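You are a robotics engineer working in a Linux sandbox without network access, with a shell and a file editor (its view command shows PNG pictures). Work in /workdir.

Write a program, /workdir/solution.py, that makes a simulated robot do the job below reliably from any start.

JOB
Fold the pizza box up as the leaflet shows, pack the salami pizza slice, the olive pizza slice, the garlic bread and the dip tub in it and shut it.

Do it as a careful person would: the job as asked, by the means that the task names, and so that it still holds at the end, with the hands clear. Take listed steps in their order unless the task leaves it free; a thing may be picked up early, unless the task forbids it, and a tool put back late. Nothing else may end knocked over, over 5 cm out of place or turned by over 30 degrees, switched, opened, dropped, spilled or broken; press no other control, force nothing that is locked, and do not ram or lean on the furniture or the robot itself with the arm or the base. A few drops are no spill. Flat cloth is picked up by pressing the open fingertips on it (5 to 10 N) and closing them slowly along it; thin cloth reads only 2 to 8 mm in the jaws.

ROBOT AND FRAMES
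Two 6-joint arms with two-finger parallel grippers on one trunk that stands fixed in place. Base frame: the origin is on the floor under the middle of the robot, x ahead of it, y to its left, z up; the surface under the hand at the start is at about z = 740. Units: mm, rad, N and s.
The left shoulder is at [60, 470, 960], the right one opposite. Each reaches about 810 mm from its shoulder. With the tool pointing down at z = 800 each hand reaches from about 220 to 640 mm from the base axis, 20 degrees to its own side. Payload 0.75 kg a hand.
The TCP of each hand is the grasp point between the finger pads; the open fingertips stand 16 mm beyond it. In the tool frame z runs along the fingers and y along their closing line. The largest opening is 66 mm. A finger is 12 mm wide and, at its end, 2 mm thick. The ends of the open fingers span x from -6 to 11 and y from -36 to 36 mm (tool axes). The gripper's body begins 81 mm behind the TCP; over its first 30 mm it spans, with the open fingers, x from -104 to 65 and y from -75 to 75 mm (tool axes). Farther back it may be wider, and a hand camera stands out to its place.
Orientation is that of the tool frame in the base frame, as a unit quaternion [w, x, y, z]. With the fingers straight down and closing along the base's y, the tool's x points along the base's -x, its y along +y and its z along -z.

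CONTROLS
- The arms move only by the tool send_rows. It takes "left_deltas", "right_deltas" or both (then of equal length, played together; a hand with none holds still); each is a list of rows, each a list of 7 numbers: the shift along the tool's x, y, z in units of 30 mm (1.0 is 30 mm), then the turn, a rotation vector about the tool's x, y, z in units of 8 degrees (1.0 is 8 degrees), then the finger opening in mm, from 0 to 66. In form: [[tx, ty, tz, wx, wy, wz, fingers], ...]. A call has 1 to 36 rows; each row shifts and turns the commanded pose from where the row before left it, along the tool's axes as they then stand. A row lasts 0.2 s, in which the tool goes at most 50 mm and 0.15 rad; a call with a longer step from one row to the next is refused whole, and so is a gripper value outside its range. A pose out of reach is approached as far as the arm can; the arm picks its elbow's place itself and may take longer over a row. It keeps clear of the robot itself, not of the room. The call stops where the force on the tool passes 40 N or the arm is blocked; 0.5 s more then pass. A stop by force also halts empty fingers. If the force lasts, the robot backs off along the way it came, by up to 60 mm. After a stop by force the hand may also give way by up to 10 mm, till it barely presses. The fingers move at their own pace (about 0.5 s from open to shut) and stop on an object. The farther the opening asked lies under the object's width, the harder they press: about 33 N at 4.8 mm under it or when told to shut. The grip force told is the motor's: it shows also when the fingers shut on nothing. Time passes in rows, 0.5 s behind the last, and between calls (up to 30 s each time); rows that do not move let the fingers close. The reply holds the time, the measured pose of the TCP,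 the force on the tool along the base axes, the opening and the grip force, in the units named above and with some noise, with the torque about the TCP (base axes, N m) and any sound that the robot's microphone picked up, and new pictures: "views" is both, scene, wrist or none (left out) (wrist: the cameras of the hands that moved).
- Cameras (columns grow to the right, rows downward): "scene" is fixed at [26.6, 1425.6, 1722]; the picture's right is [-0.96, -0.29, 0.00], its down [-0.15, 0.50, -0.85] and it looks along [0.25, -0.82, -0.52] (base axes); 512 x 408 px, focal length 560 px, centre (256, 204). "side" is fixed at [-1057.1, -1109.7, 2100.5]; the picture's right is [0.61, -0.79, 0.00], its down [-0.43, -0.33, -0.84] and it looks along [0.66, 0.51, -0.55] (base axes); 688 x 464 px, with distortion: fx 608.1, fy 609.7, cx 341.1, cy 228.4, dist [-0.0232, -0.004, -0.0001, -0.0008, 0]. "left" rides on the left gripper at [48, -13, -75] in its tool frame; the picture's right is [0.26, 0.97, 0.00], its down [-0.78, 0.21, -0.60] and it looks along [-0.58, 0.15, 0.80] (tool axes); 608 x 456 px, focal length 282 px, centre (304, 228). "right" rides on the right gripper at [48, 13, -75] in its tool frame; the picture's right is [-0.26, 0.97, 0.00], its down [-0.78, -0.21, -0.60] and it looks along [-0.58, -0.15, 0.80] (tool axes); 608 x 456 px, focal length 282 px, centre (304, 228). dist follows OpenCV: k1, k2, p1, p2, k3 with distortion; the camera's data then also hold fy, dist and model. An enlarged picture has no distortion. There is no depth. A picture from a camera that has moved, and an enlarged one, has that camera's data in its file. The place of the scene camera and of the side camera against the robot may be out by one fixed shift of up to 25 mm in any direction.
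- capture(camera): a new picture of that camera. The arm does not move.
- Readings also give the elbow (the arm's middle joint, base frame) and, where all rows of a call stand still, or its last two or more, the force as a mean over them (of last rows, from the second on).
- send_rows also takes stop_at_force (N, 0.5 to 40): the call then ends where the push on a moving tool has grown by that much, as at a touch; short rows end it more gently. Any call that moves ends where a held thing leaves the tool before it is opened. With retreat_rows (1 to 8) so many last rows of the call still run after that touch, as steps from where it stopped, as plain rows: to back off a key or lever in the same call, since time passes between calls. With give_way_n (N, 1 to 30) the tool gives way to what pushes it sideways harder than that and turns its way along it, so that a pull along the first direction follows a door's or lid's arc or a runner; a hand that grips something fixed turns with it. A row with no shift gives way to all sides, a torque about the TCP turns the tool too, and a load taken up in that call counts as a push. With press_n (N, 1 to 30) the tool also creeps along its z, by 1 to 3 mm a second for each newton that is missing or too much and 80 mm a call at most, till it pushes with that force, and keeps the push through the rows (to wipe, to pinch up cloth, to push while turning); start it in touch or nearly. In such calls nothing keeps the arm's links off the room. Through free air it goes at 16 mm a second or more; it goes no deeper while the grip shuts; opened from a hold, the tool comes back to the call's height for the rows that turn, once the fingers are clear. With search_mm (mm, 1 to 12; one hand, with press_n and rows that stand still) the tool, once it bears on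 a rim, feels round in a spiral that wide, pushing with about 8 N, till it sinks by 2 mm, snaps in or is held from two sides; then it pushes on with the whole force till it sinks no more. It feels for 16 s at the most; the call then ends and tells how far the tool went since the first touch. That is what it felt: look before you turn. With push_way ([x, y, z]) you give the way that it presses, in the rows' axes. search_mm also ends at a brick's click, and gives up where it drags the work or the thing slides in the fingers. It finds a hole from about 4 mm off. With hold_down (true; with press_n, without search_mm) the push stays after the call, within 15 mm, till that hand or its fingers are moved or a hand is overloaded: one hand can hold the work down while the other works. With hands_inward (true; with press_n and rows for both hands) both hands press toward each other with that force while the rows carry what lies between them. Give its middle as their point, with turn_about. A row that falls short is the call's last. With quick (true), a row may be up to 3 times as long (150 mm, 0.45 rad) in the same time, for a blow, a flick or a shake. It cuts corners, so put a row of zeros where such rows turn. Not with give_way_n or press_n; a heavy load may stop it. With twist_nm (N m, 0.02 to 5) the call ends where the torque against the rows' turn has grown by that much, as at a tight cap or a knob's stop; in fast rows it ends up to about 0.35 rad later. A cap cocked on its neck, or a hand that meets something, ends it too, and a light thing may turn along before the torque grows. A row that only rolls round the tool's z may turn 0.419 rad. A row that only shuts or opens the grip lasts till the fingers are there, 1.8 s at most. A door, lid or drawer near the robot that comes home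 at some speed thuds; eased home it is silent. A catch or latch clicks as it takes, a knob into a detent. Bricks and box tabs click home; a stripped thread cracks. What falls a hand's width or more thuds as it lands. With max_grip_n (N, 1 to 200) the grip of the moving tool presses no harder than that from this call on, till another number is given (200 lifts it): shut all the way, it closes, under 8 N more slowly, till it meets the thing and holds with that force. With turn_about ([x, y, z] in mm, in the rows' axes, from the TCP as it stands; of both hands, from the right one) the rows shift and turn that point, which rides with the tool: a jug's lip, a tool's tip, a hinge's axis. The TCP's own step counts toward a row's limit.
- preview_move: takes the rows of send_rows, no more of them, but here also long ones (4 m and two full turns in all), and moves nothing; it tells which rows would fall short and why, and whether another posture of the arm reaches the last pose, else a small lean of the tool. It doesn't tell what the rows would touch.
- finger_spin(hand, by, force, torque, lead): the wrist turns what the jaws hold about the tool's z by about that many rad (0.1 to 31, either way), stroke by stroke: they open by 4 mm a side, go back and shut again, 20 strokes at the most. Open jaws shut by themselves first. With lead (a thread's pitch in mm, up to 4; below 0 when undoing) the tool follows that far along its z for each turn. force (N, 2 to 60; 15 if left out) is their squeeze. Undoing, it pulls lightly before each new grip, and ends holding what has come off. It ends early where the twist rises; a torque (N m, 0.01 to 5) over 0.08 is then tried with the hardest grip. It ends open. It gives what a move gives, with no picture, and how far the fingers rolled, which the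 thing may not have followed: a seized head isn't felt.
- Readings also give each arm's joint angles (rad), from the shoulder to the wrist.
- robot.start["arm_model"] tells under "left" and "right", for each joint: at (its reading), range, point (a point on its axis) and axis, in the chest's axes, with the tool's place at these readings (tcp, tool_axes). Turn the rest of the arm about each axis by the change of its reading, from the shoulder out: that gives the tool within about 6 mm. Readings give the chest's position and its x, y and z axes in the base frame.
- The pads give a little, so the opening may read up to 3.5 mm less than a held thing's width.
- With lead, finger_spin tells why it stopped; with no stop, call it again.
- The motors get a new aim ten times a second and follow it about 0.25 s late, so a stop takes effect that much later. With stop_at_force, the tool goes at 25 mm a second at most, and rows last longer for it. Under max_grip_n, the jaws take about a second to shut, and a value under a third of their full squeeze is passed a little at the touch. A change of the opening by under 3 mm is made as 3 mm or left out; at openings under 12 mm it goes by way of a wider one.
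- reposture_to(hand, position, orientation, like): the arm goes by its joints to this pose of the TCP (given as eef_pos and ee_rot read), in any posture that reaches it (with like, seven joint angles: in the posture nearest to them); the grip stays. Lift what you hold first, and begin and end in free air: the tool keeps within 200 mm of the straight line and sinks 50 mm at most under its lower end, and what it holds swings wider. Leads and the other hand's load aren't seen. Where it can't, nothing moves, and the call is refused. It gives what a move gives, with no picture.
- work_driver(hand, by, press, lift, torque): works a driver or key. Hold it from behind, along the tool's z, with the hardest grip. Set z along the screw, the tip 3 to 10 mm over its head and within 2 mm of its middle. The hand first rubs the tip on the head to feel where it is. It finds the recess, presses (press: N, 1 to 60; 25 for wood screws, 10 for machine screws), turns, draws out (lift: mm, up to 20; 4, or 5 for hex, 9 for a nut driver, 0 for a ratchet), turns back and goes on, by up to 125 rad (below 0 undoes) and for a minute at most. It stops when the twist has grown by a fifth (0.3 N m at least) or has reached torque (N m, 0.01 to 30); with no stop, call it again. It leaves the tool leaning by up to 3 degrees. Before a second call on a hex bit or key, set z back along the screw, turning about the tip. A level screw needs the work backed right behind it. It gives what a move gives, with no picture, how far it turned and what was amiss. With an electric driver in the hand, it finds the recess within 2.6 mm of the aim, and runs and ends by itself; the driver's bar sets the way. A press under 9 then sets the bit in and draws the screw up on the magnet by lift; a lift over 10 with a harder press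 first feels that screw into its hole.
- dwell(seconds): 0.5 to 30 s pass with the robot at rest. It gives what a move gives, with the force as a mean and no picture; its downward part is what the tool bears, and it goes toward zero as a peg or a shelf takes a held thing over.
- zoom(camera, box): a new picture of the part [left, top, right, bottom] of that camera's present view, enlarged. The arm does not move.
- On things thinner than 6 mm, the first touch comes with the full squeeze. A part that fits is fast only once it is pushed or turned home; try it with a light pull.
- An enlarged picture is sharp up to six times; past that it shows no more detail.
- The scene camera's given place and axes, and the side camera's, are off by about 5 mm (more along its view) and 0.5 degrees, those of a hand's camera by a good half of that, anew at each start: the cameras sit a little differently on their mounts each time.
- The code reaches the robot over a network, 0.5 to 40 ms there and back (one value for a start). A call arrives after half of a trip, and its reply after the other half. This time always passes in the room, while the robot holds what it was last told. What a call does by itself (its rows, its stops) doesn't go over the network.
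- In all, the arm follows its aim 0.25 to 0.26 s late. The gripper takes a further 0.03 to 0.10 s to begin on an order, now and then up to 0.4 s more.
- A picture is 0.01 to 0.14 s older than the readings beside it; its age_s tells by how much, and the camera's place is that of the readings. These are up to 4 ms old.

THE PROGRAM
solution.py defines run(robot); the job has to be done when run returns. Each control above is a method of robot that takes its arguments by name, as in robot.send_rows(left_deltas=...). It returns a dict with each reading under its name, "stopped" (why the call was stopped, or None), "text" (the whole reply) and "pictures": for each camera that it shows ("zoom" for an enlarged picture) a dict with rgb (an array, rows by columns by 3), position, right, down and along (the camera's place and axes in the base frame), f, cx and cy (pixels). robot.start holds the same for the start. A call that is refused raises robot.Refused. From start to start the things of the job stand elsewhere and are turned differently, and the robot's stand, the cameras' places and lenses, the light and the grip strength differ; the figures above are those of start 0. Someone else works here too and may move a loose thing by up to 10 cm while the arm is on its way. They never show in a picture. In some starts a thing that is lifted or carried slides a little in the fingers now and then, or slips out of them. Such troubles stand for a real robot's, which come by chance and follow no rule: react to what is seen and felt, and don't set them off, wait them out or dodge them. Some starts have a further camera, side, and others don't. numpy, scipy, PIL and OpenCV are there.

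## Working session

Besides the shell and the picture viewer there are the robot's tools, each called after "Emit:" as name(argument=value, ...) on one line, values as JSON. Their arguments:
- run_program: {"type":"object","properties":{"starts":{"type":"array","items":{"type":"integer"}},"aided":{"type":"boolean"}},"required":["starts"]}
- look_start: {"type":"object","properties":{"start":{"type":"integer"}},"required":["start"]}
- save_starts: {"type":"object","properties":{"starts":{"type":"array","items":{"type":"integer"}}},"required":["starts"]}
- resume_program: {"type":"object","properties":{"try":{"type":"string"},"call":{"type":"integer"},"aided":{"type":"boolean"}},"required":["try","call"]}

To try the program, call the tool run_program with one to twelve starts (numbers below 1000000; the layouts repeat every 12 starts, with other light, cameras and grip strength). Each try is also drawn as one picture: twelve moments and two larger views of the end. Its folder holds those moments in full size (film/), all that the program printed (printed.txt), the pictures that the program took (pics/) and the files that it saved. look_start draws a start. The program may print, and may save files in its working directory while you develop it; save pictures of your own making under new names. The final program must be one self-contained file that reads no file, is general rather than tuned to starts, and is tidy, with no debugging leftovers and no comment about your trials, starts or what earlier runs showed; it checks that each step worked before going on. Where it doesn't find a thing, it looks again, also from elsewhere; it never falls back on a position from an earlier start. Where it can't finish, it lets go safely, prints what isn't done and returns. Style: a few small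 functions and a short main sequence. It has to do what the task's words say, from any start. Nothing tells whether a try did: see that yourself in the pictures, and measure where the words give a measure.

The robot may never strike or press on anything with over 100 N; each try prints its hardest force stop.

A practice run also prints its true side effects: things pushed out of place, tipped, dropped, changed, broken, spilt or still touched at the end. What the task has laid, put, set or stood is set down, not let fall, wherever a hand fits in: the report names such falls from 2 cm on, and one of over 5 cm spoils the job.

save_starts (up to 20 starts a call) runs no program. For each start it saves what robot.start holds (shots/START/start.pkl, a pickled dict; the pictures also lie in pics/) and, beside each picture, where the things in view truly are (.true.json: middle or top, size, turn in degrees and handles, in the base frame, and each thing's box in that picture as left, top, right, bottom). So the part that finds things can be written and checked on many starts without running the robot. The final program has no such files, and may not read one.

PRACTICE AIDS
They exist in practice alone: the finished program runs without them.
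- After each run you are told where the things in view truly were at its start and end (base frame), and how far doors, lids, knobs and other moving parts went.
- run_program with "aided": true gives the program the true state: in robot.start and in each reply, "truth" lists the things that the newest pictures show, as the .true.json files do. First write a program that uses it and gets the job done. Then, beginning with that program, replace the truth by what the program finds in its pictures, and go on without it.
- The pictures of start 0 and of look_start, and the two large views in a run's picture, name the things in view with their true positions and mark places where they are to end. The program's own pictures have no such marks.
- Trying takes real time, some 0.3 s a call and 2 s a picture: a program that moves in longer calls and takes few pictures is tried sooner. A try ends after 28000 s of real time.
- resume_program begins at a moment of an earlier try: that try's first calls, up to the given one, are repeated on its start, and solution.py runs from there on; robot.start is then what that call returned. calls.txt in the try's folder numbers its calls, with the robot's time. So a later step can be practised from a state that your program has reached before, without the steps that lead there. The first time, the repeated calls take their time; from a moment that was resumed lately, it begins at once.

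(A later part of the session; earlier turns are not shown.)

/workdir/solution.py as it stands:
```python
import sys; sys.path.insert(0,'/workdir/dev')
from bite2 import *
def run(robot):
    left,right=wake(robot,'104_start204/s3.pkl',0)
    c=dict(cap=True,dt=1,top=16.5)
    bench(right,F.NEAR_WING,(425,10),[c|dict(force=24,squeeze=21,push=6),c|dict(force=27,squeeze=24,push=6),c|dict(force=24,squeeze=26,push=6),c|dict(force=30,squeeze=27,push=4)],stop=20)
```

```bash
cd /workdir && cp tmp/final_095.py solution.py && wc -l src/* && cat src/f_fold.py
```

```text
  103 src/a_core.py
   66 src/b_model.py
  165 src/c_vision.py
  164 src/d_arm.py
  101 src/e_look.py
  363 src/f_fold.py
  230 src/g_food.py
  134 src/h_steps.py
 1326 total
# ---------------------------------------------------------------- handling the card

Flap = namedtuple('Flap', 'crease edge width way seen_from')


def flap(crease, x, y, outward, width, way, seen_from=-25):
    """A flap, worked at the point (x, y) of its crease, with the tool's y pointing out (1) or in (-1).

    While it is low, its slope shows best from `seen_from` mm outside the crease.
    """
    return Flap(crease, shift(x, y, CARD) @ turn(Z, outward), width, way, seen_from)


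FAR_SIDE = flap('far side', -96.5, 0, 180, 48.3, -1)
NEAR_SIDE = flap('near side', 96.5, 0, 0, 48.3, 1)
FRONT = flap('front', 0, -101.7, -90, 47.9, 1)
WALL_TOP = flap('wall top', 0, -149.6, -90, 54.4, 1)
NEAR_WING = flap('near wing', 91.7, 225, 0, 40.7, 1, 60)
FAR_WING = flap('far wing', -91.7, 250, 180, 40.7, -1, 70)
LID_FLAP = flap('lid flap', 0, 343, 90, 40.5, -1)
NEAR_HOLD, FAR_HOLD, FRONT_HOLD = tool((99, 20, 26), -Z, X), tool((-99, 20, 26), -Z, X), tool((20, -98, 27), -Z, -Y)


def leaning(flap, x, z, tilt, gap=0):
    """The tool's pose with its inner fingertip at (x, z) from the crease, the fingers pointing out by `tilt`."""
    along = (sin(tilt), 0, -cos(tilt))
    return flap.edge @ tool((x, 0, z), along, flap.way * X, at=TIP - flap.way * gap / 2 * Y)


def bring(arm, poses, width):
    """Takes the shut hand along these poses, going on after a stop as long as it holds something this wide."""
    for _ in range(6):
        nearest = np.argmin([norm(pose[:3, 3] - arm.at[:3, 3]) for pose in poses])
        if arm.glide(poses[nearest:], 0):
            return arm.opening >= width - 1
        arm.follow([(arm.aim, 0)] * 12)         # time for empty fingers to shut
        if arm.opening < width - 1:
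            break
    return False


def drag(arm, x, y):
    """Drags the flat blank under two fingertips till its far side lies at (x, y) and faces clear of the arm's line."""
    for _ in range(8):
        pose = arm.box.pose
        askew = six(inv(on_table(0, 0, 172)) @ pose)[5]
        goal = pose @ turn(Z, -max(askew, 0))
        goal[:2, 3] += (x, y) - (goal @ FAR_SIDE.edge)[:2, 3]
        ways = {v: (apply(inv(pose) @ goal, v * Y) - v * Y) * (1, 1, 0) for v in (20, 300)}
        v = 20 if norm(ways[20]) > 30 else 300 if askew > 8 else None
        if v is None:
            return
        start = tool((0, v, CARD), -Z, X)
        arm.travel(shift(z=90) @ start, 40)
        arm.move(shift(z=12) @ start)
        arm.press([(start, 40)] * 4, 5)
        arm.press([(pose, 40) for pose in between(start, shift(*ways[v] * 1.15) @ start, 10)], 5)
        arm.box.pose = pose @ (shift(*ways[v]) if v == 20 else turn(Z, -np.degrees(ways[v][0] / v)))
        hover(arm, shift(z=150) @ start, reach=80, swing=16)
    raise NotDone('the blank could not be dragged into place')


def carry(arm, x, y, hold=NEAR_HOLD):
    """Slides the box to (x, y) by one of its walls, and turns it square to the robot."""
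    goal = on_table(x, y)
    for _ in range(3):
        off = six(inv(goal) @ arm.box.pose)
        if norm(off[:2]) < 15 and abs(off[5]) < 4:
            return
        hover(arm, shift(-hold[0, 3] / 4, 0, 120) @ hold)
        arm.move(shift(z=35) @ hold, 40)
        arm.move(hold, within=3)
        arm.grip(0, 20)
        if arm.opening > .8:
            arm.follow([(pose, 0) for pose in between(hold, inv(arm.box.pose) @ goal @ hold, 12, 3)])
            arm.box.pose = laid_flat(arm.pose(arm.joints) @ inv(hold))
        arm.grip(40)
        arm.rise()
    if norm((goal - arm.box.pose)[:2, 3]) > 30:
        raise NotDone('the box could not be slid into place')


def pin(arm, x, y, along, closing, force):
    """Holds the card down at (x, y) with the shut fingers till the hand is next moved."""
    hover(arm, tool((x, y, 110), along, closing))
    arm.move(tool((x, y, 12), along, closing), 0)
    for _ in range(3):
        if arm.press([(tool((x, y, CARD), along, closing), 0)] * 5, force, hold_down=True):
            return
    raise NotDone('the box could not be held down')


def fingertips(arm, flap):
    """Where the inner and the outer one of the open fingertips are, from a flap's crease."""
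    tips = TIP + np.outer((-1, 1), flap.way * OPEN / 2 * Y)
    return apply(inv(laid_flat(arm.box.pose) @ flap.edge) @ arm.pose(arm.joints), tips)


def level(arm, flap, press, tilt):
    """Rocks the pressing hand till one fingertip bears on the card and the other on the table; gives that tilt."""
    def feel():
        press(tilt)
        inner, outer = fingertips(arm, flap)[:, 2]
        heights.append(outer)
        return inner - outer

    heights = []
    step = feel()
    while tilt < 3 and (step > CARD or heights[-1] < min(heights[-4:]) + .4):
        tilt += .7
        step = feel()
    table = min(heights[-4:])
    while tilt > -8 and step < CARD + .2 and heights[-1] > table + .25:
        tilt -= .6
        step = feel()
    return tilt


def wedge(arm, flap, force):
    """Raises a low flap: one fingertip pins the card behind the crease with `force`, the other lifts the flap's edge.

    To get hold of an edge that lies flat, the outer fingertip slides up to it on the table and squeezes hard.
    """
    angle = arm.box.angles[flap.crease]
    flat, behind = angle < 12, OPEN - flap.width * cos(angle)
    tilt, x = (-6, 7 - behind) if flat else (0, 5 - behind)
    keep = min(6, OPEN - 9 - flap.width)
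    shoulder = apply(inv(arm.box.pose @ flap.edge), arm.pivots[1])
    down = flap.edge[:3, :3] @ (.35 * min(unit(shoulder[:2])[0], 0), 0, -1)     # a pressing arm tends to stretch

    def pose(x, z, tilt):
        return leaning(flap, x, z + max(0, -OPEN * sin(tilt) - CARD), tilt, OPEN)

    def press(tilt, force=force):
        return arm.press([(pose(x, 1, tilt), OPEN)] * 2, force, down)

    def least_gap(tilt):
        """The opening that keeps the inner fingertip out of the crease."""
        lift = max(0, flap.width * sin(angle) - 6) + keep * sin(max(tilt, 0))
        return np.sqrt(flap.width ** 2 - lift ** 2) + keep * cos(tilt)

    arm.move(pose(x, 55, tilt), OPEN)
    arm.move(pose(x, 7, tilt), within=1.5)
    arm.follow([(pose(x, z, tilt), OPEN) for z in ramp(7, 1, 3)])
    if not flat:
        x -= 3
    bears = press(tilt, 4) and press(tilt, 8)
    while bears and flat and fingertips(arm, flap)[1, 0] > flap.width - 3 and x > -behind - 30:
        x -= 3
        bears = press(tilt, 8)
    bears = bears and press(tilt, 12) and press(tilt)
    if bears and flat:
        tilt = level(arm, flap, press, tilt)
    squeeze, push = (25, 4) if flat else (9, 10)
    if bears and arm.press([(pose(x, 1, tilt), max(least_gap(0), flat * 54))] * 3, force, down, max_grip_n=squeeze):
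        tilts = np.r_[ramp(tilt, 10, 8), ramp(10, 22 if angle < 6 else 30, 8)]
        gaps = [max(least_gap(t), flat * (arm.opening - 3 - (k + 1) // 3 * 3)) for k, t in enumerate(tilts)]
        path = [(pose(x - min(push, 2 * k + 2), 1, t), gaps[k]) for k, t in enumerate(tilts)]
        if all(arm.press(part, force, flap.edge[:3, :3] @ (-.2, 0, -1)) for part in (path[:8], path[8:])):
            arm.wait(3)
    x, tilt = fingertips(arm, flap)[0, 0], np.degrees(np.arcsin(arm.aim[:3, 2] @ flap.edge[:3, 0]))
    arm.press([(pose(x, 1, tilt), arm.gap)] * 4, 3)
    arm.follow([(pose(x, 12, tilt), OPEN)] * 2, max_grip_n=200)
    arm.move(pose(x, 75, tilt / 2))


def overbend(arm, flap, most):
    """Pinches a steep flap near its edge and bends it far past upright, so that it springs back to upright."""
    angle = arm.box.angles[flap.crease]
    low = max(7, flap.width * sin(angle) - 15)
    x = (flap.width * cos(angle) + low * cos(angle) / sin(angle)) / 2
    radius = flap.width * (1 - sin(angle)) + low
    lean = np.degrees(np.arctan((99 + radius) / 75)) - 4

    def pose(bend, radius=radius):
        return leaning(flap, x + radius * cos(bend), radius * sin(bend) - CARD / 2, min(bend - 90, lean))

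    arm.move(pose(90, 70), 56)
    arm.move(pose(90, low), within=2)
    arm.follow([(pose(90, z), 0) for z in (low, low, *ramp(low, radius, 5))], max_grip_n=15)
    if arm.opening > .8:
        if arm.follow([(pose(bend), 0) for bend in (90, *ramp(90, most, 17))], max_grip_n=200):
            arm.wait(4)
        reached = 90 + np.degrees(np.arcsin(arm.aim[:3, 2] @ flap.edge[:3, 0]))
        arm.follow([(pose(bend), 0) for bend in ramp(reached, 90, 12)])
    arm.grip(36)
    arm.rise()


def fold(arm, flap, goal, put_back, most=156):
    """Works on a flap till it rests at `goal` degrees or more; `put_back` returns the box to where this is done."""
    def look():
        last = arm.box.angles[flap.crease]
        options = [{flap.crease: angle} for angle in ANY_ANGLE if angle > last - 25]
        hover(arm, leaning(flap, flap.seen_from if last < 50 else -25, 100, 0), options)
        arm.box.angles[flap.crease] = min(arm.box.angles[flap.crease], 88)
        return arm.box.angles[flap.crease]

    put_back()
    place, forces = arm.box.pose @ flap.edge, cycle((20, 15))
    for _ in range(50):
        angle = look()
        if angle >= goal:
            return
        if norm((arm.box.pose @ flap.edge - place)[:2, 3]) > 30:
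            put_back()
            hover(arm, leaning(flap, -25, 100, 0))
        if angle < 54:
            wedge(arm, flap, next(forces) if angle < 6 else 15)
        else:
            overbend(arm, flap, most)
            goal -= 3 * (angle > 70)        # a flap that has been bent over twice gains little more
    raise NotDone(f'the {flap.crease} does not stay up')


def turn_ear(arm, u, v):
    """Pinches the ear at the corner (u, v) of the box and rolls it far inward, so that it springs back to square."""
    ear = f"{'near' if u > 0 else 'far'} {'back' if v > 0 else 'front'} ear"

    def pose(bend, z=22):
        outward = np.array([u * cos(bend), v * sin(bend), 0])
        return tool((u * (96.5 - 38 * sin(bend)), v * (98.2 + 38 * cos(bend)), z), -Z, -v * outward)

    for angles in [(-5,)] + 4 * [(-5, 25, 55)]:
        hover(arm, pose(0, 100), options=[{ear: angle} for angle in angles])
        angle = arm.box.angles[ear]
        arm.move(shift(2 * u) @ pose(angle, 60), 30)
        arm.move(shift(2 * u) @ pose(angle), within=2)
        arm.grip(0)
        rolled = arm.opening > .8 and arm.follow([(pose(bend), 0) for bend in ramp(angle, 150, 22)])
        if rolled:
            arm.wait(4)
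            rolled = arm.opening > .8
            arm.follow([(pose(bend), 0) for bend in ramp(150, 90, 9)])
        arm.grip(24)
        arm.rise()
        if rolled:
            arm.box.angles[ear] = 86
            return
    raise NotDone(f'the {ear} could not be turned in')


def roll_over(arm):
    """Gets a fingertip under the inner wall and pushes it up, over the ears and down into the box."""
    way = np.array([(112, 11, 35, 0), (93, 11, 35, 0), (84, 20, 35, 0), (72, 32, 35, 0), (59, 44, 35, 0),
                    (45, 56, 30, 25), (31, 64, 25, 50), (5, 70, 20, 50), (-12, 69, 18, 50), (-24, 65, 15, 50),
                    (-31, 56, 12, 50), (-33, 46, 10, 50), (-32, 38, 7, 42), (-29, 31, 5, 36), (-20, 21, 0, 24),
                    (-9, 16, 0, 12)], float)    # fingertip from the front crease, lean of the fingers, opening
    hover(arm, leaning(FRONT, 90, 110, -20))
    arm.move(leaning(FRONT, 115, 55, -35), 0)
    arm.move(leaning(FRONT, 112, 11, -35), within=2)
    steps = np.concatenate([ramp(a, b, int(norm((b - a)[:2]) / 3) + 2) for a, b in zip(way, way[1:])])
    arm.follow([(leaning(FRONT, x, z, -lean, gap), gap) for x, z, lean, gap in steps])
    return arm.grip(0) and arm.opening > 7          # the fingers then hold both walls


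def click_home(arm):
    """Squeezes the doubled wall low down and rocks it till both tabs have clicked into the floor."""
    def pose(x, z, tilt=0):
        return leaning(FRONT, x, z, tilt)

    arm.clicks = 0
    for low in (5, 3, 7, 4):
        arm.follow([(pose(-11, 16), 26)] * 2 + [(pose(-11, z), 26) for z in ramp(16, low, 4)])
        arm.follow([(pose(-8, low + 1), 0)] * 3)
        for tilt in (-8, 4, -8, 4, -8, 4, 0):
            arm.follow([(p, 0) for p in between(arm.aim, pose(-5, low + 1, tilt), degrees=2.5)])
        if arm.clicks >= 2:
            break
    arm.grip(30)
    arm.rise()
    return arm.clicks >= 2


def sweep(arm, flap):
    """Wipes an upright flap over flat with one fingertip, so that it springs back to lean inward."""
    def pose(bend):
        return leaning(flap, 30 * cos(bend) + 3.5 * sin(bend), 30 * sin(bend) - 3.5 * cos(bend) - CARD / 2, 0)

    for _ in range(3):
        hover(arm, leaning(flap, -40, 100, 0), options=[{flap.crease: angle} for angle in (70, 85, 100)])
        if arm.box.angles[flap.crease] > 96:
            return
        arm.move(shift(z=45) @ pose(60), 0)
        arm.move(pose(60), within=3)
        if arm.follow([(pose(bend), 0) for bend in ramp(60, 176, 19)]):
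            arm.wait(4)
            arm.follow([(pose(bend), 0) for bend in ramp(176, 80, 8)])
        arm.rise()
    raise NotDone(f'the {flap.crease} does not lean inward')


def lift_back(arm):
    """Swings the back wall and the lid up by the near wing, and lets them sink back to rest."""
    def pose(bend, z=18):
        tilt = min(.55 * bend, 35)
        return tool(apply(turn(X, bend, (0, 101.7, CARD / 2)), (93.5, 250, z)), (0, sin(tilt), -cos(tilt)), X)

    for _ in range(3):
        hover(arm, shift(-25) @ pose(0, 100))
        arm.move(pose(0, 60), 30)
        arm.move(pose(0), within=3)
        arm.grip(0, 15)
        lifted = arm.opening > .8 and arm.follow([(pose(bend), 0) for bend in ramp(0, 91, 24)])
        if lifted:
            arm.wait(4)
            arm.follow([(pose(bend), 0) for bend in ramp(91, 50, 9)])
        arm.grip(30)
        arm.move(arm.aim @ shift(z=-60))
        arm.rise(200)
        hover(arm, tool((-30, 290, 220), -Z, X), options=[{'back': angle} for angle in (0, 15, 30, 45)])
        if arm.box.angles['back'] > 15:
            return
    raise NotDone('the back wall could not be raised')


def lid_angles(slope):
    back = min(.87 * slope, 91)
    return {'back': back, 'lid': slope - back}


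def lid_pose(slope):
    """The pose in which the shut fingers bear on the outside of the lid, near its end, when it has this slope."""
    lid, tilt = panel_frames(dict.fromkeys(PANELS, 0) | lid_angles(slope))['lid'], np.interp(slope, (90, 180), (15, 40))
    point = apply(lid, (0, 344.5, 0)) + (0, 2, -18) if slope < 90 else apply(lid, (0, 326.5, -2))
    return tool(point, (0, -sin(tilt), -cos(tilt)), -Y)


def get_behind_lid(arm, slope):
    start = lid_pose(slope) @ shift(y=-25)
    _, y, z = apply(start, TIP)
    arm.rise(min(z + 110, 290))
    hover(arm, tool((0, y, min(z + 130, 290)), -Z, X))
    arm.travel(shift(z=50) @ start, 0)
    arm.move(start, within=3)


def push_lid(arm, start, end):
    return bring(arm, [lid_pose(slope) for slope in ramp(start, end, int(abs(end - start) / 3) + 1)], 0)


def swing_lid(left, right, slope):
    """Pushes the open lid past upright while the other hand holds the box; gives the lid's slope then."""
    left.travel(shift(z=55) @ FRONT_HOLD, 34)
    left.move(FRONT_HOLD, within=2)
    left.grip(0)
    get_behind_lid(right, slope)
    push_lid(right, slope, 120)
    left.grip(44)
    left.move(turn(X, 20, apply(left.aim, TIP)) @ left.aim)     # upright, the rising hand would catch the flap
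    return 120


def tuck_lid(left, right, slope):
    """Lowers the lid while the other hand pushes its flap in behind the front wall; gives the lid's slope then."""
    ready = tool((0, -116, 66), (0, 1.7, -1), -X)
    left.travel(shift(0, -30, 30) @ ready, 0)
    left.move(ready, within=2)
    get_behind_lid(right, slope)
    push_lid(right, slope, 162)
    left.move(shift(y=30) @ left.aim, within=2)
    push_lid(right, 162, 171)
    return 171
```

```bash
cd /workdir && cat src/a_core.py src/d_arm.py src/h_steps.py
```

```text
"""Folds the pizza box as the leaflet shows, packs the four foods in it and shuts it.

Lengths are in mm and angles in degrees, except for the joints (rad).  The box's frame has its origin under the
middle of its floor, x toward the robot ("near"), y toward the lid ("back") and z up.
"""
from collections import namedtuple
from itertools import cycle, product
from types import SimpleNamespace

import cv2
import numpy as np
from numpy.linalg import inv, norm
from scipy.optimize import least_squares
from scipy.spatial.transform import Rotation

TABLE = 740
BOARD = 752                 # top of the board that the food lies on
TABLE_EDGE = 265            # nearer to the robot than this there may be no table
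BOARD_EDGE = 150            # farther to the left than this the board with the food may lie
CARD = 3                    # thickness of the card
OPEN = 66                   # widest opening of the fingers
TIP = (2, 0, 18)            # the end of the shut fingers, in the tool's frame
X, Y, Z = np.eye(3)


class NotDone(Exception):
    """A step could not be finished."""


# ---------------------------------------------------------------- frames

def sin(degrees):
    return np.sin(np.radians(degrees))


def cos(degrees):
    return np.cos(np.radians(degrees))


def unit(v):
    return np.asarray(v, float) / norm(v, axis=-1, keepdims=True)


def rotation(vector):
    return Rotation.from_rotvec(vector, degrees=True).as_matrix()


def rotation_vector(T):
    return Rotation.from_matrix(T[:3, :3]).as_rotvec(degrees=True)


def frame(axes, origin):
    T = np.eye(4)
    T[:3, :3], T[:3, 3] = axes, origin
    return T


def shift(x=0, y=0, z=0):
    return frame(np.eye(3), (x, y, z))


def turn(axis, degrees, point=(0, 0, 0)):
    R = rotation(unit(axis) * degrees)
    return frame(R, point - R @ point)


def nudge(d):
    """The frame of a shift and a rotation vector, given as six numbers."""
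    return frame(rotation(d[3:]), d[:3])


def six(T):
    return np.r_[T[:3, 3], rotation_vector(T)]


def apply(T, points):
    return np.asarray(points, float) @ T[:3, :3].T + T[:3, 3]


def on_table(x, y, yaw=180):
    return shift(x, y, TABLE) @ turn(Z, yaw)


def tool(place, along, closing, at=TIP):
    """The tool's pose with its point `at` on `place` and the fingers pointing `along`."""
    z = unit(along)
    y = unit(closing - z * (z @ closing))
    R = np.c_[np.cross(y, z), y, z]
    return frame(R, place - R @ at)


def between(A, B, step=20, degrees=6):
    """Poses that take the fingertips straight from A to B."""
    a, b, spin = apply(A, TIP), apply(B, TIP), rotation_vector(inv(A) @ B)
    n = int(max(norm(b - a) / step, norm(spin) / degrees)) + 1
    turned = [(t, A[:3, :3] @ rotation(spin * t)) for t in ramp(0, 1, n)]
    return [frame(R, a + t * (b - a) - R @ TIP) for t, R in turned]


def ramp(start, end, n):
    return np.linspace(start, end, n + 1)[1:]


# ---------------------------------------------------------------- the arms

JOINTS = [0, 1, 3, 4, 5, 6]
SLACK = np.radians([.17, .95, .48, .14, .3, .23])       # by how much friction holds each joint back
NUDGE = np.radians(.3)                                  # how much more a joint that sticks is sent each time
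PLAY = np.array([.05, .05, .4, .1, .1, .15])


class Arm:
    """One arm and its camera.  It takes and tells poses in the box's frame."""

    def __init__(self, robot, name, box):
        model, chest = robot.start['arm_model'][name], np.array(robot.start['chest position'])
        self.robot, self.name, self.box = robot, name, box
        self.zero, self.limits = np.array(model['at'])[JOINTS], np.array(model['range'])[JOINTS].T
        self.pivots, self.axes = np.array(model['point'])[JOINTS] + chest, unit(np.array(model['axis'])[JOINTS])
        self.home = frame(Rotation.from_matrix(np.transpose(model['tool_axes'])).as_matrix(), model['tcp'] + chest)
        self.errors = np.zeros(18)      # of the joints' readings, the arm's base and the camera's mount
        self.gap, self.clicks = OPEN, 0
        self.read(robot.start)
        self.mount = inv(self.reading) @ camera_frame(robot.start['pictures'][name])
        self.start_afresh()

    def read(self, reply):
        w, x, y, z = reply[self.name + '_ee_rot']
        self.reading = frame(Rotation.from_quat([x, y, z, w]).as_matrix(), reply[self.name + '_eef_pos'])
        self.joints = self.solve(self.reading, np.array(reply[self.name + '_joint angles'])[JOINTS])[0]
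        self.opening = reply[self.name + '_finger_gap']
        self.clicks += reply['text'].count('click')
        return reply

    def start_afresh(self):
        self.aimed, self.sent, self.lag, self.target = self.joints, self.joints, np.zeros(6), self.pose(self.joints)

    def chain(self, joints):
        """The tool's pose at these joint readings, and how it moves with each of them."""
        T, pivots, axes = np.eye(4), [], []
        turns = Rotation.from_rotvec(self.axes * (joints - self.zero)[:, None]).as_matrix()
        for R, pivot, axis in zip(turns, self.pivots, self.axes):
            pivots.append(apply(T, pivot))
            axes.append(T[:3, :3] @ axis)
            T = T @ frame(R, pivot - R @ pivot)
        T = T @ self.home
        return T, np.c_[np.cross(axes, T[:3, 3] - pivots), 200 * np.array(axes)].T

    def solve(self, T, joints):
        """The joint readings for a tool pose, found from a guess, and how far they fall short."""
        for _ in range(40):
            now, J = self.chain(joints)
            miss = np.r_[T[:3, 3] - now[:3, 3], 200 * np.radians(rotation_vector(T @ inv(now)))]
            if norm(miss) < .02:
                break
            step = np.linalg.solve(J.T @ J + 4 * np.eye(6), J.T @ miss)
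            joints = np.clip(joints + step * min(1, .4 / abs(step).max()), *self.limits)
        return joints, norm(miss)

    def base(self):
        return shift(*self.pivots[1]) @ nudge(self.errors[6:12]) @ shift(*-self.pivots[1])

    def pose(self, joints):
        """Where the tool truly is, in the robot's frame."""
        return self.base() @ self.chain(joints + np.radians(self.errors[:6]))[0]

    def camera(self, joints):
        return self.pose(joints) @ nudge(self.errors[12:]) @ self.mount

    def reach(self, pose, guess):
        offsets = np.radians(self.errors[:6])
        joints, miss = self.solve(inv(self.base()) @ self.box.pose @ pose, guess + offsets)
        return joints - offsets, miss

    def posture(self, pose):
        """The joints for a pose, elbow up and wrist down, and how far they fall short."""
        x, y, _ = apply(self.box.pose @ pose, TIP) - self.pivots[1]
        waist = np.arctan2(y, x) * self.axes[0, 2]
        found = [self.reach(pose, np.array([waist, .3, 1.4, 0, 1.3, roll])) for roll in (0, -2, 2)]
        return min(found, key=lambda f: f[1] + .1 * abs(f[0][3]) + .01 * abs(f[0][5]))

    def manages(self, poses, joints):
        """Whether the arm can follow these poses from a posture, with some play left in each joint."""
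        for pose in poses:
            joints, miss = self.reach(pose, joints)
            if miss > .5 or (np.minimum(joints - self.limits[0], self.limits[1] - joints) < PLAY).any():
                return False
        return True

    @property
    def aim(self):
        return inv(self.box.pose) @ self.target

    @property
    def at(self):
        return inv(self.box.pose) @ self.pose(self.joints)

    def rows(self, path, pressing):
        """Rows for send_rows; each joint is sent ahead by its slack, on the side that it is moving to."""
        rows, last = [], self.chain(self.sent)[0]
        for pose, self.gap in path:
            joints = self.reach(pose, self.aimed)[0]
            if not pressing:
                self.lag = np.clip(self.lag + (joints - self.aimed) / np.radians(.12), -1, 1)
            self.aimed, self.sent, self.target = joints, joints + SLACK * self.lag, self.box.pose @ pose
            for step in between(last, self.chain(self.sent)[0], 44, 8):
                rows.append([*(six(inv(last) @ step) / np.repeat([30, 8], 3)).tolist(), float(self.gap)])
                last = step
        return rows

    def follow(self, path, **options):
        """Plays a list of (pose, opening) and tells whether the arm got through it."""
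        rows = self.rows(path, 'press_n' in options)
        for k in range(0, len(rows), 36):
            reply = self.read(self.robot.send_rows(**{self.name + '_deltas': rows[k:k + 36]}, **options))
            if reply['stopped'] or 'out of reach' in reply['text']:
                self.start_afresh()
                return False
        return True

    def press(self, path, force, way=-Z, **options):
        return self.follow(path, press_n=force, push_way=(unit(way) @ self.aim[:3, :3]).tolist(), **options)

    def grip(self, gap, force=200):
        return self.follow([(self.aim, gap)] * 2, max_grip_n=force)

    def glide(self, poses, gap):
        """Follows poses through free air, where the readings tell what the motors were last sent."""
        before = self.joints
        if not self.follow([(pose, self.gap if gap is None else gap) for pose in poses]):
            return False
        moved = (abs(self.lag) > .99) & (abs(self.joints - before) > np.radians(.3))
        stuck = self.sent - np.clip(self.sent, self.joints - SLACK, self.joints + SLACK)
        self.sent = np.where(moved, self.joints + SLACK * self.lag, self.sent - np.clip(stuck, -NUDGE, NUDGE))
        self.aimed = self.joints
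        self.lag = np.clip((self.sent - self.joints) / SLACK, -1, 1)
        return True

    def move(self, pose, gap=None, within=8):
        """Goes straight to a pose, and tells whether the fingertips came that near to it."""
        for _ in range(3):
            self.glide(between(self.aim, pose), gap)
            if norm(apply(self.at, TIP) - apply(pose, TIP)) < within:
                return True
        return False

    def rise(self, height=90, gap=None):
        lift = height - apply(self.aim, TIP)[2]
        if lift > 10:
            self.move(shift(z=lift) @ self.aim, gap, within=15)

    def travel(self, pose, gap=None):
        """Goes to a pose, the fingertips on a straight line and the wrist turning as its joints allow."""
        goal, end = self.posture(pose)[0], apply(pose, TIP)
        for _ in range(3):
            start, path = apply(self.aim, TIP), []
            for t in ramp(0, 1, int(max(norm(end - start) / 30, norm(goal - self.aimed) / .12)) + 1):
                R = (inv(self.box.pose) @ self.pose(self.aimed + t * (goal - self.aimed)))[:3, :3]
                path.append(frame(R, start + t * (end - start) - R @ TIP))
            if self.glide(path, gap):
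                return

    def wait(self, seconds):
        self.read(self.robot.dwell(seconds=seconds))

    def look(self):
        return View(self.robot.capture(camera=self.name)['pictures'][self.name], self.camera(self.joints))
# ---------------------------------------------------------------- the job

OVER_FRONT = tool((0, -130, 170), -Z, -X)      # from here the left hand sees into the box


def park(arm):
    visit(arm, 370, 330 if arm.name == 'left' else -440, 260, 0)


def lay_out(left, right):
    survey(right, [(290, y, 310, 0) for y in (-190, -60, -330)], 1, 260, 60)
    drag(right, 465, -170)
    survey(right, [(300, -130, 190, 0), (400, -110, 130, 80), (380, -380, 140, -80), (430, -230, 150, 10, (-.3, 0)),
                   (380, -150, 120, -70, (0, .5)), (330, -300, 150, 60, (.3, -.3))], 6)
    park(right)
    survey(left, [(330, 30, 220, -60), (340, 40, 130, -100), (370, 20, 130, -10, (0, -.6)),
                  (340, 0, 120, -90, (.2, -.6)), (300, -10, 170, -10)], 5)
    park(left)


def fold_sides(left, right):
    fold(right, FAR_SIDE, 85, lambda: drag(right, 465, -170))
    fold(right, NEAR_SIDE, 85, lambda: carry(right, 412, -160, FAR_HOLD))


def fold_ears(left, right):
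    for u, place, x in ((1, (398, -160), -50), (-1, (362, -180), 30)):
        carry(right, *place)
        pin(left, x, -190, (0, .9, -1), X, 12)
        for v in (1, -1):
            turn_ear(right, u, v)
        left.rise(120)
    park(left)


def fold_front(left, right):
    """Rolls the front wall over the ears; where it catches on them, it is let spring back and rolled again."""
    def wall(*angles):
        return dict(zip(('front', 'wall top', 'inner wall'), angles))

    fold(right, WALL_TOP, 24, lambda: carry(right, 365, -178))
    for _ in range(5):
        carry(right, 385, -75)
        pin(right, 0, 0, (0, -.8, -1), -Y, 14)
        rolled = roll_over(left)
        park(right)
        if rolled and click_home(left):
            left.box.angles |= wall(89.5, 80, 100) | {'near side': 89, 'far side': 89}
            left.box.angles |= {'near front ear': 90, 'far front ear': 90}
            park(left)
            return
        left.grip(30)
        hover(left, OVER_FRONT, [wall(0, 25, 0), wall(50, 45, 8), wall(65, 65, 8), wall(65, 70, 40)])
        park(left)
    raise NotDone('the tabs of the front wall did not click in')


def fold_lid(left, right):
    fold(right, NEAR_WING, 84, lambda: carry(right, 402, 10))
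    fold(right, FAR_WING, 84, lambda: carry(right, 400, 10))
    fold(right, LID_FLAP, 80, lambda: carry(right, 395, -5), most=162)
    carry(right, 385, 25)
    right.travel(leaning(LID_FLAP, -40, 130, 0))
    pin(left, -20, 10, (0, .8, -1), X, 14)
    sweep(right, LID_FLAP)


def raise_back(left, right):
    lift_back(right)
    park(left)
    carry(right, 345, 30)
    park(right)


def pack_food(left, right):
    """Lays the foods in the box; where one can't be got at, the box is slid aside and the others come first."""
    lying, order = {}, list(FOODS)
    lookouts, stands = cycle(LOOKOUTS), cycle([(325, -20), (350, 30)])
    for _ in range(15):
        hover(left, OVER_FRONT)
        notice(left, lying, *left.box.pose[:2, 3], 150)
        waiting = [food for food in order if not is_packed(left.box, lying, food)]
        if not waiting:
            return
        food = waiting[0]
        way = approach(left, lying, food, lookouts)
        if way:
            put_in(left, lying, food, way)
        else:
            lying.pop(food.name, None)
            order.sort(key=lambda other: other is food)
            carry(left, *next(stands), FRONT_HOLD)
    raise NotDone('this could not be laid in the box: ' + ', '.join(food.name for food in waiting))


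def shut_lid(left, right):
    angles = left.box.angles
    for _ in range(4):
        slope = angles['back'] + angles['lid'] - 6
        hover(left, OVER_FRONT)
        slope = (swing_lid if slope < 110 else tuck_lid)(left, right, slope)
        left.move(left.aim @ shift(z=-50))
        left.move(shift(0, -110, 60) @ left.aim)
        if push_lid(right, slope, 181):
            right.press([(right.aim, 0)] * 5, 8)
            right.wait(3)
        right.rise(230)
        park(left)
        right.wait(10)
        hover(right, tool((90, 40, 220), -Z, -Y), [lid_angles(slope) for slope in (60, 100, 130, 160, 180)])
        if angles['back'] + angles['lid'] > 175:
            park(right)
            return
    raise NotDone('the lid does not stay shut')


STEPS = [('laying the blank out', lay_out), ('folding the sides up', fold_sides), ('turning the ears in', fold_ears),
         ('rolling the front wall', fold_front), ('folding up the flaps of the lid', fold_lid),
         ('raising the back wall', raise_back), ('packing the food', pack_food), ('shutting the lid', shut_lid)]


def run(robot):
    box = SimpleNamespace(pose=on_table(400, -130), angles=dict.fromkeys(PANELS, 0.))
    left, right = Arm(robot, 'left', box), Arm(robot, 'right', box)
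    for k, (_, step) in enumerate(STEPS):
        try:
            step(left, right)
        except (NotDone, robot.Refused) as reason:
            for arm in (left, right):
                arm.start_afresh()
                arm.grip(min(arm.opening + 20, OPEN))
                arm.rise(150)
            print(f'Stopped because {reason}. Not done:', ', '.join(name for name, _ in STEPS[k:]))
            return
```

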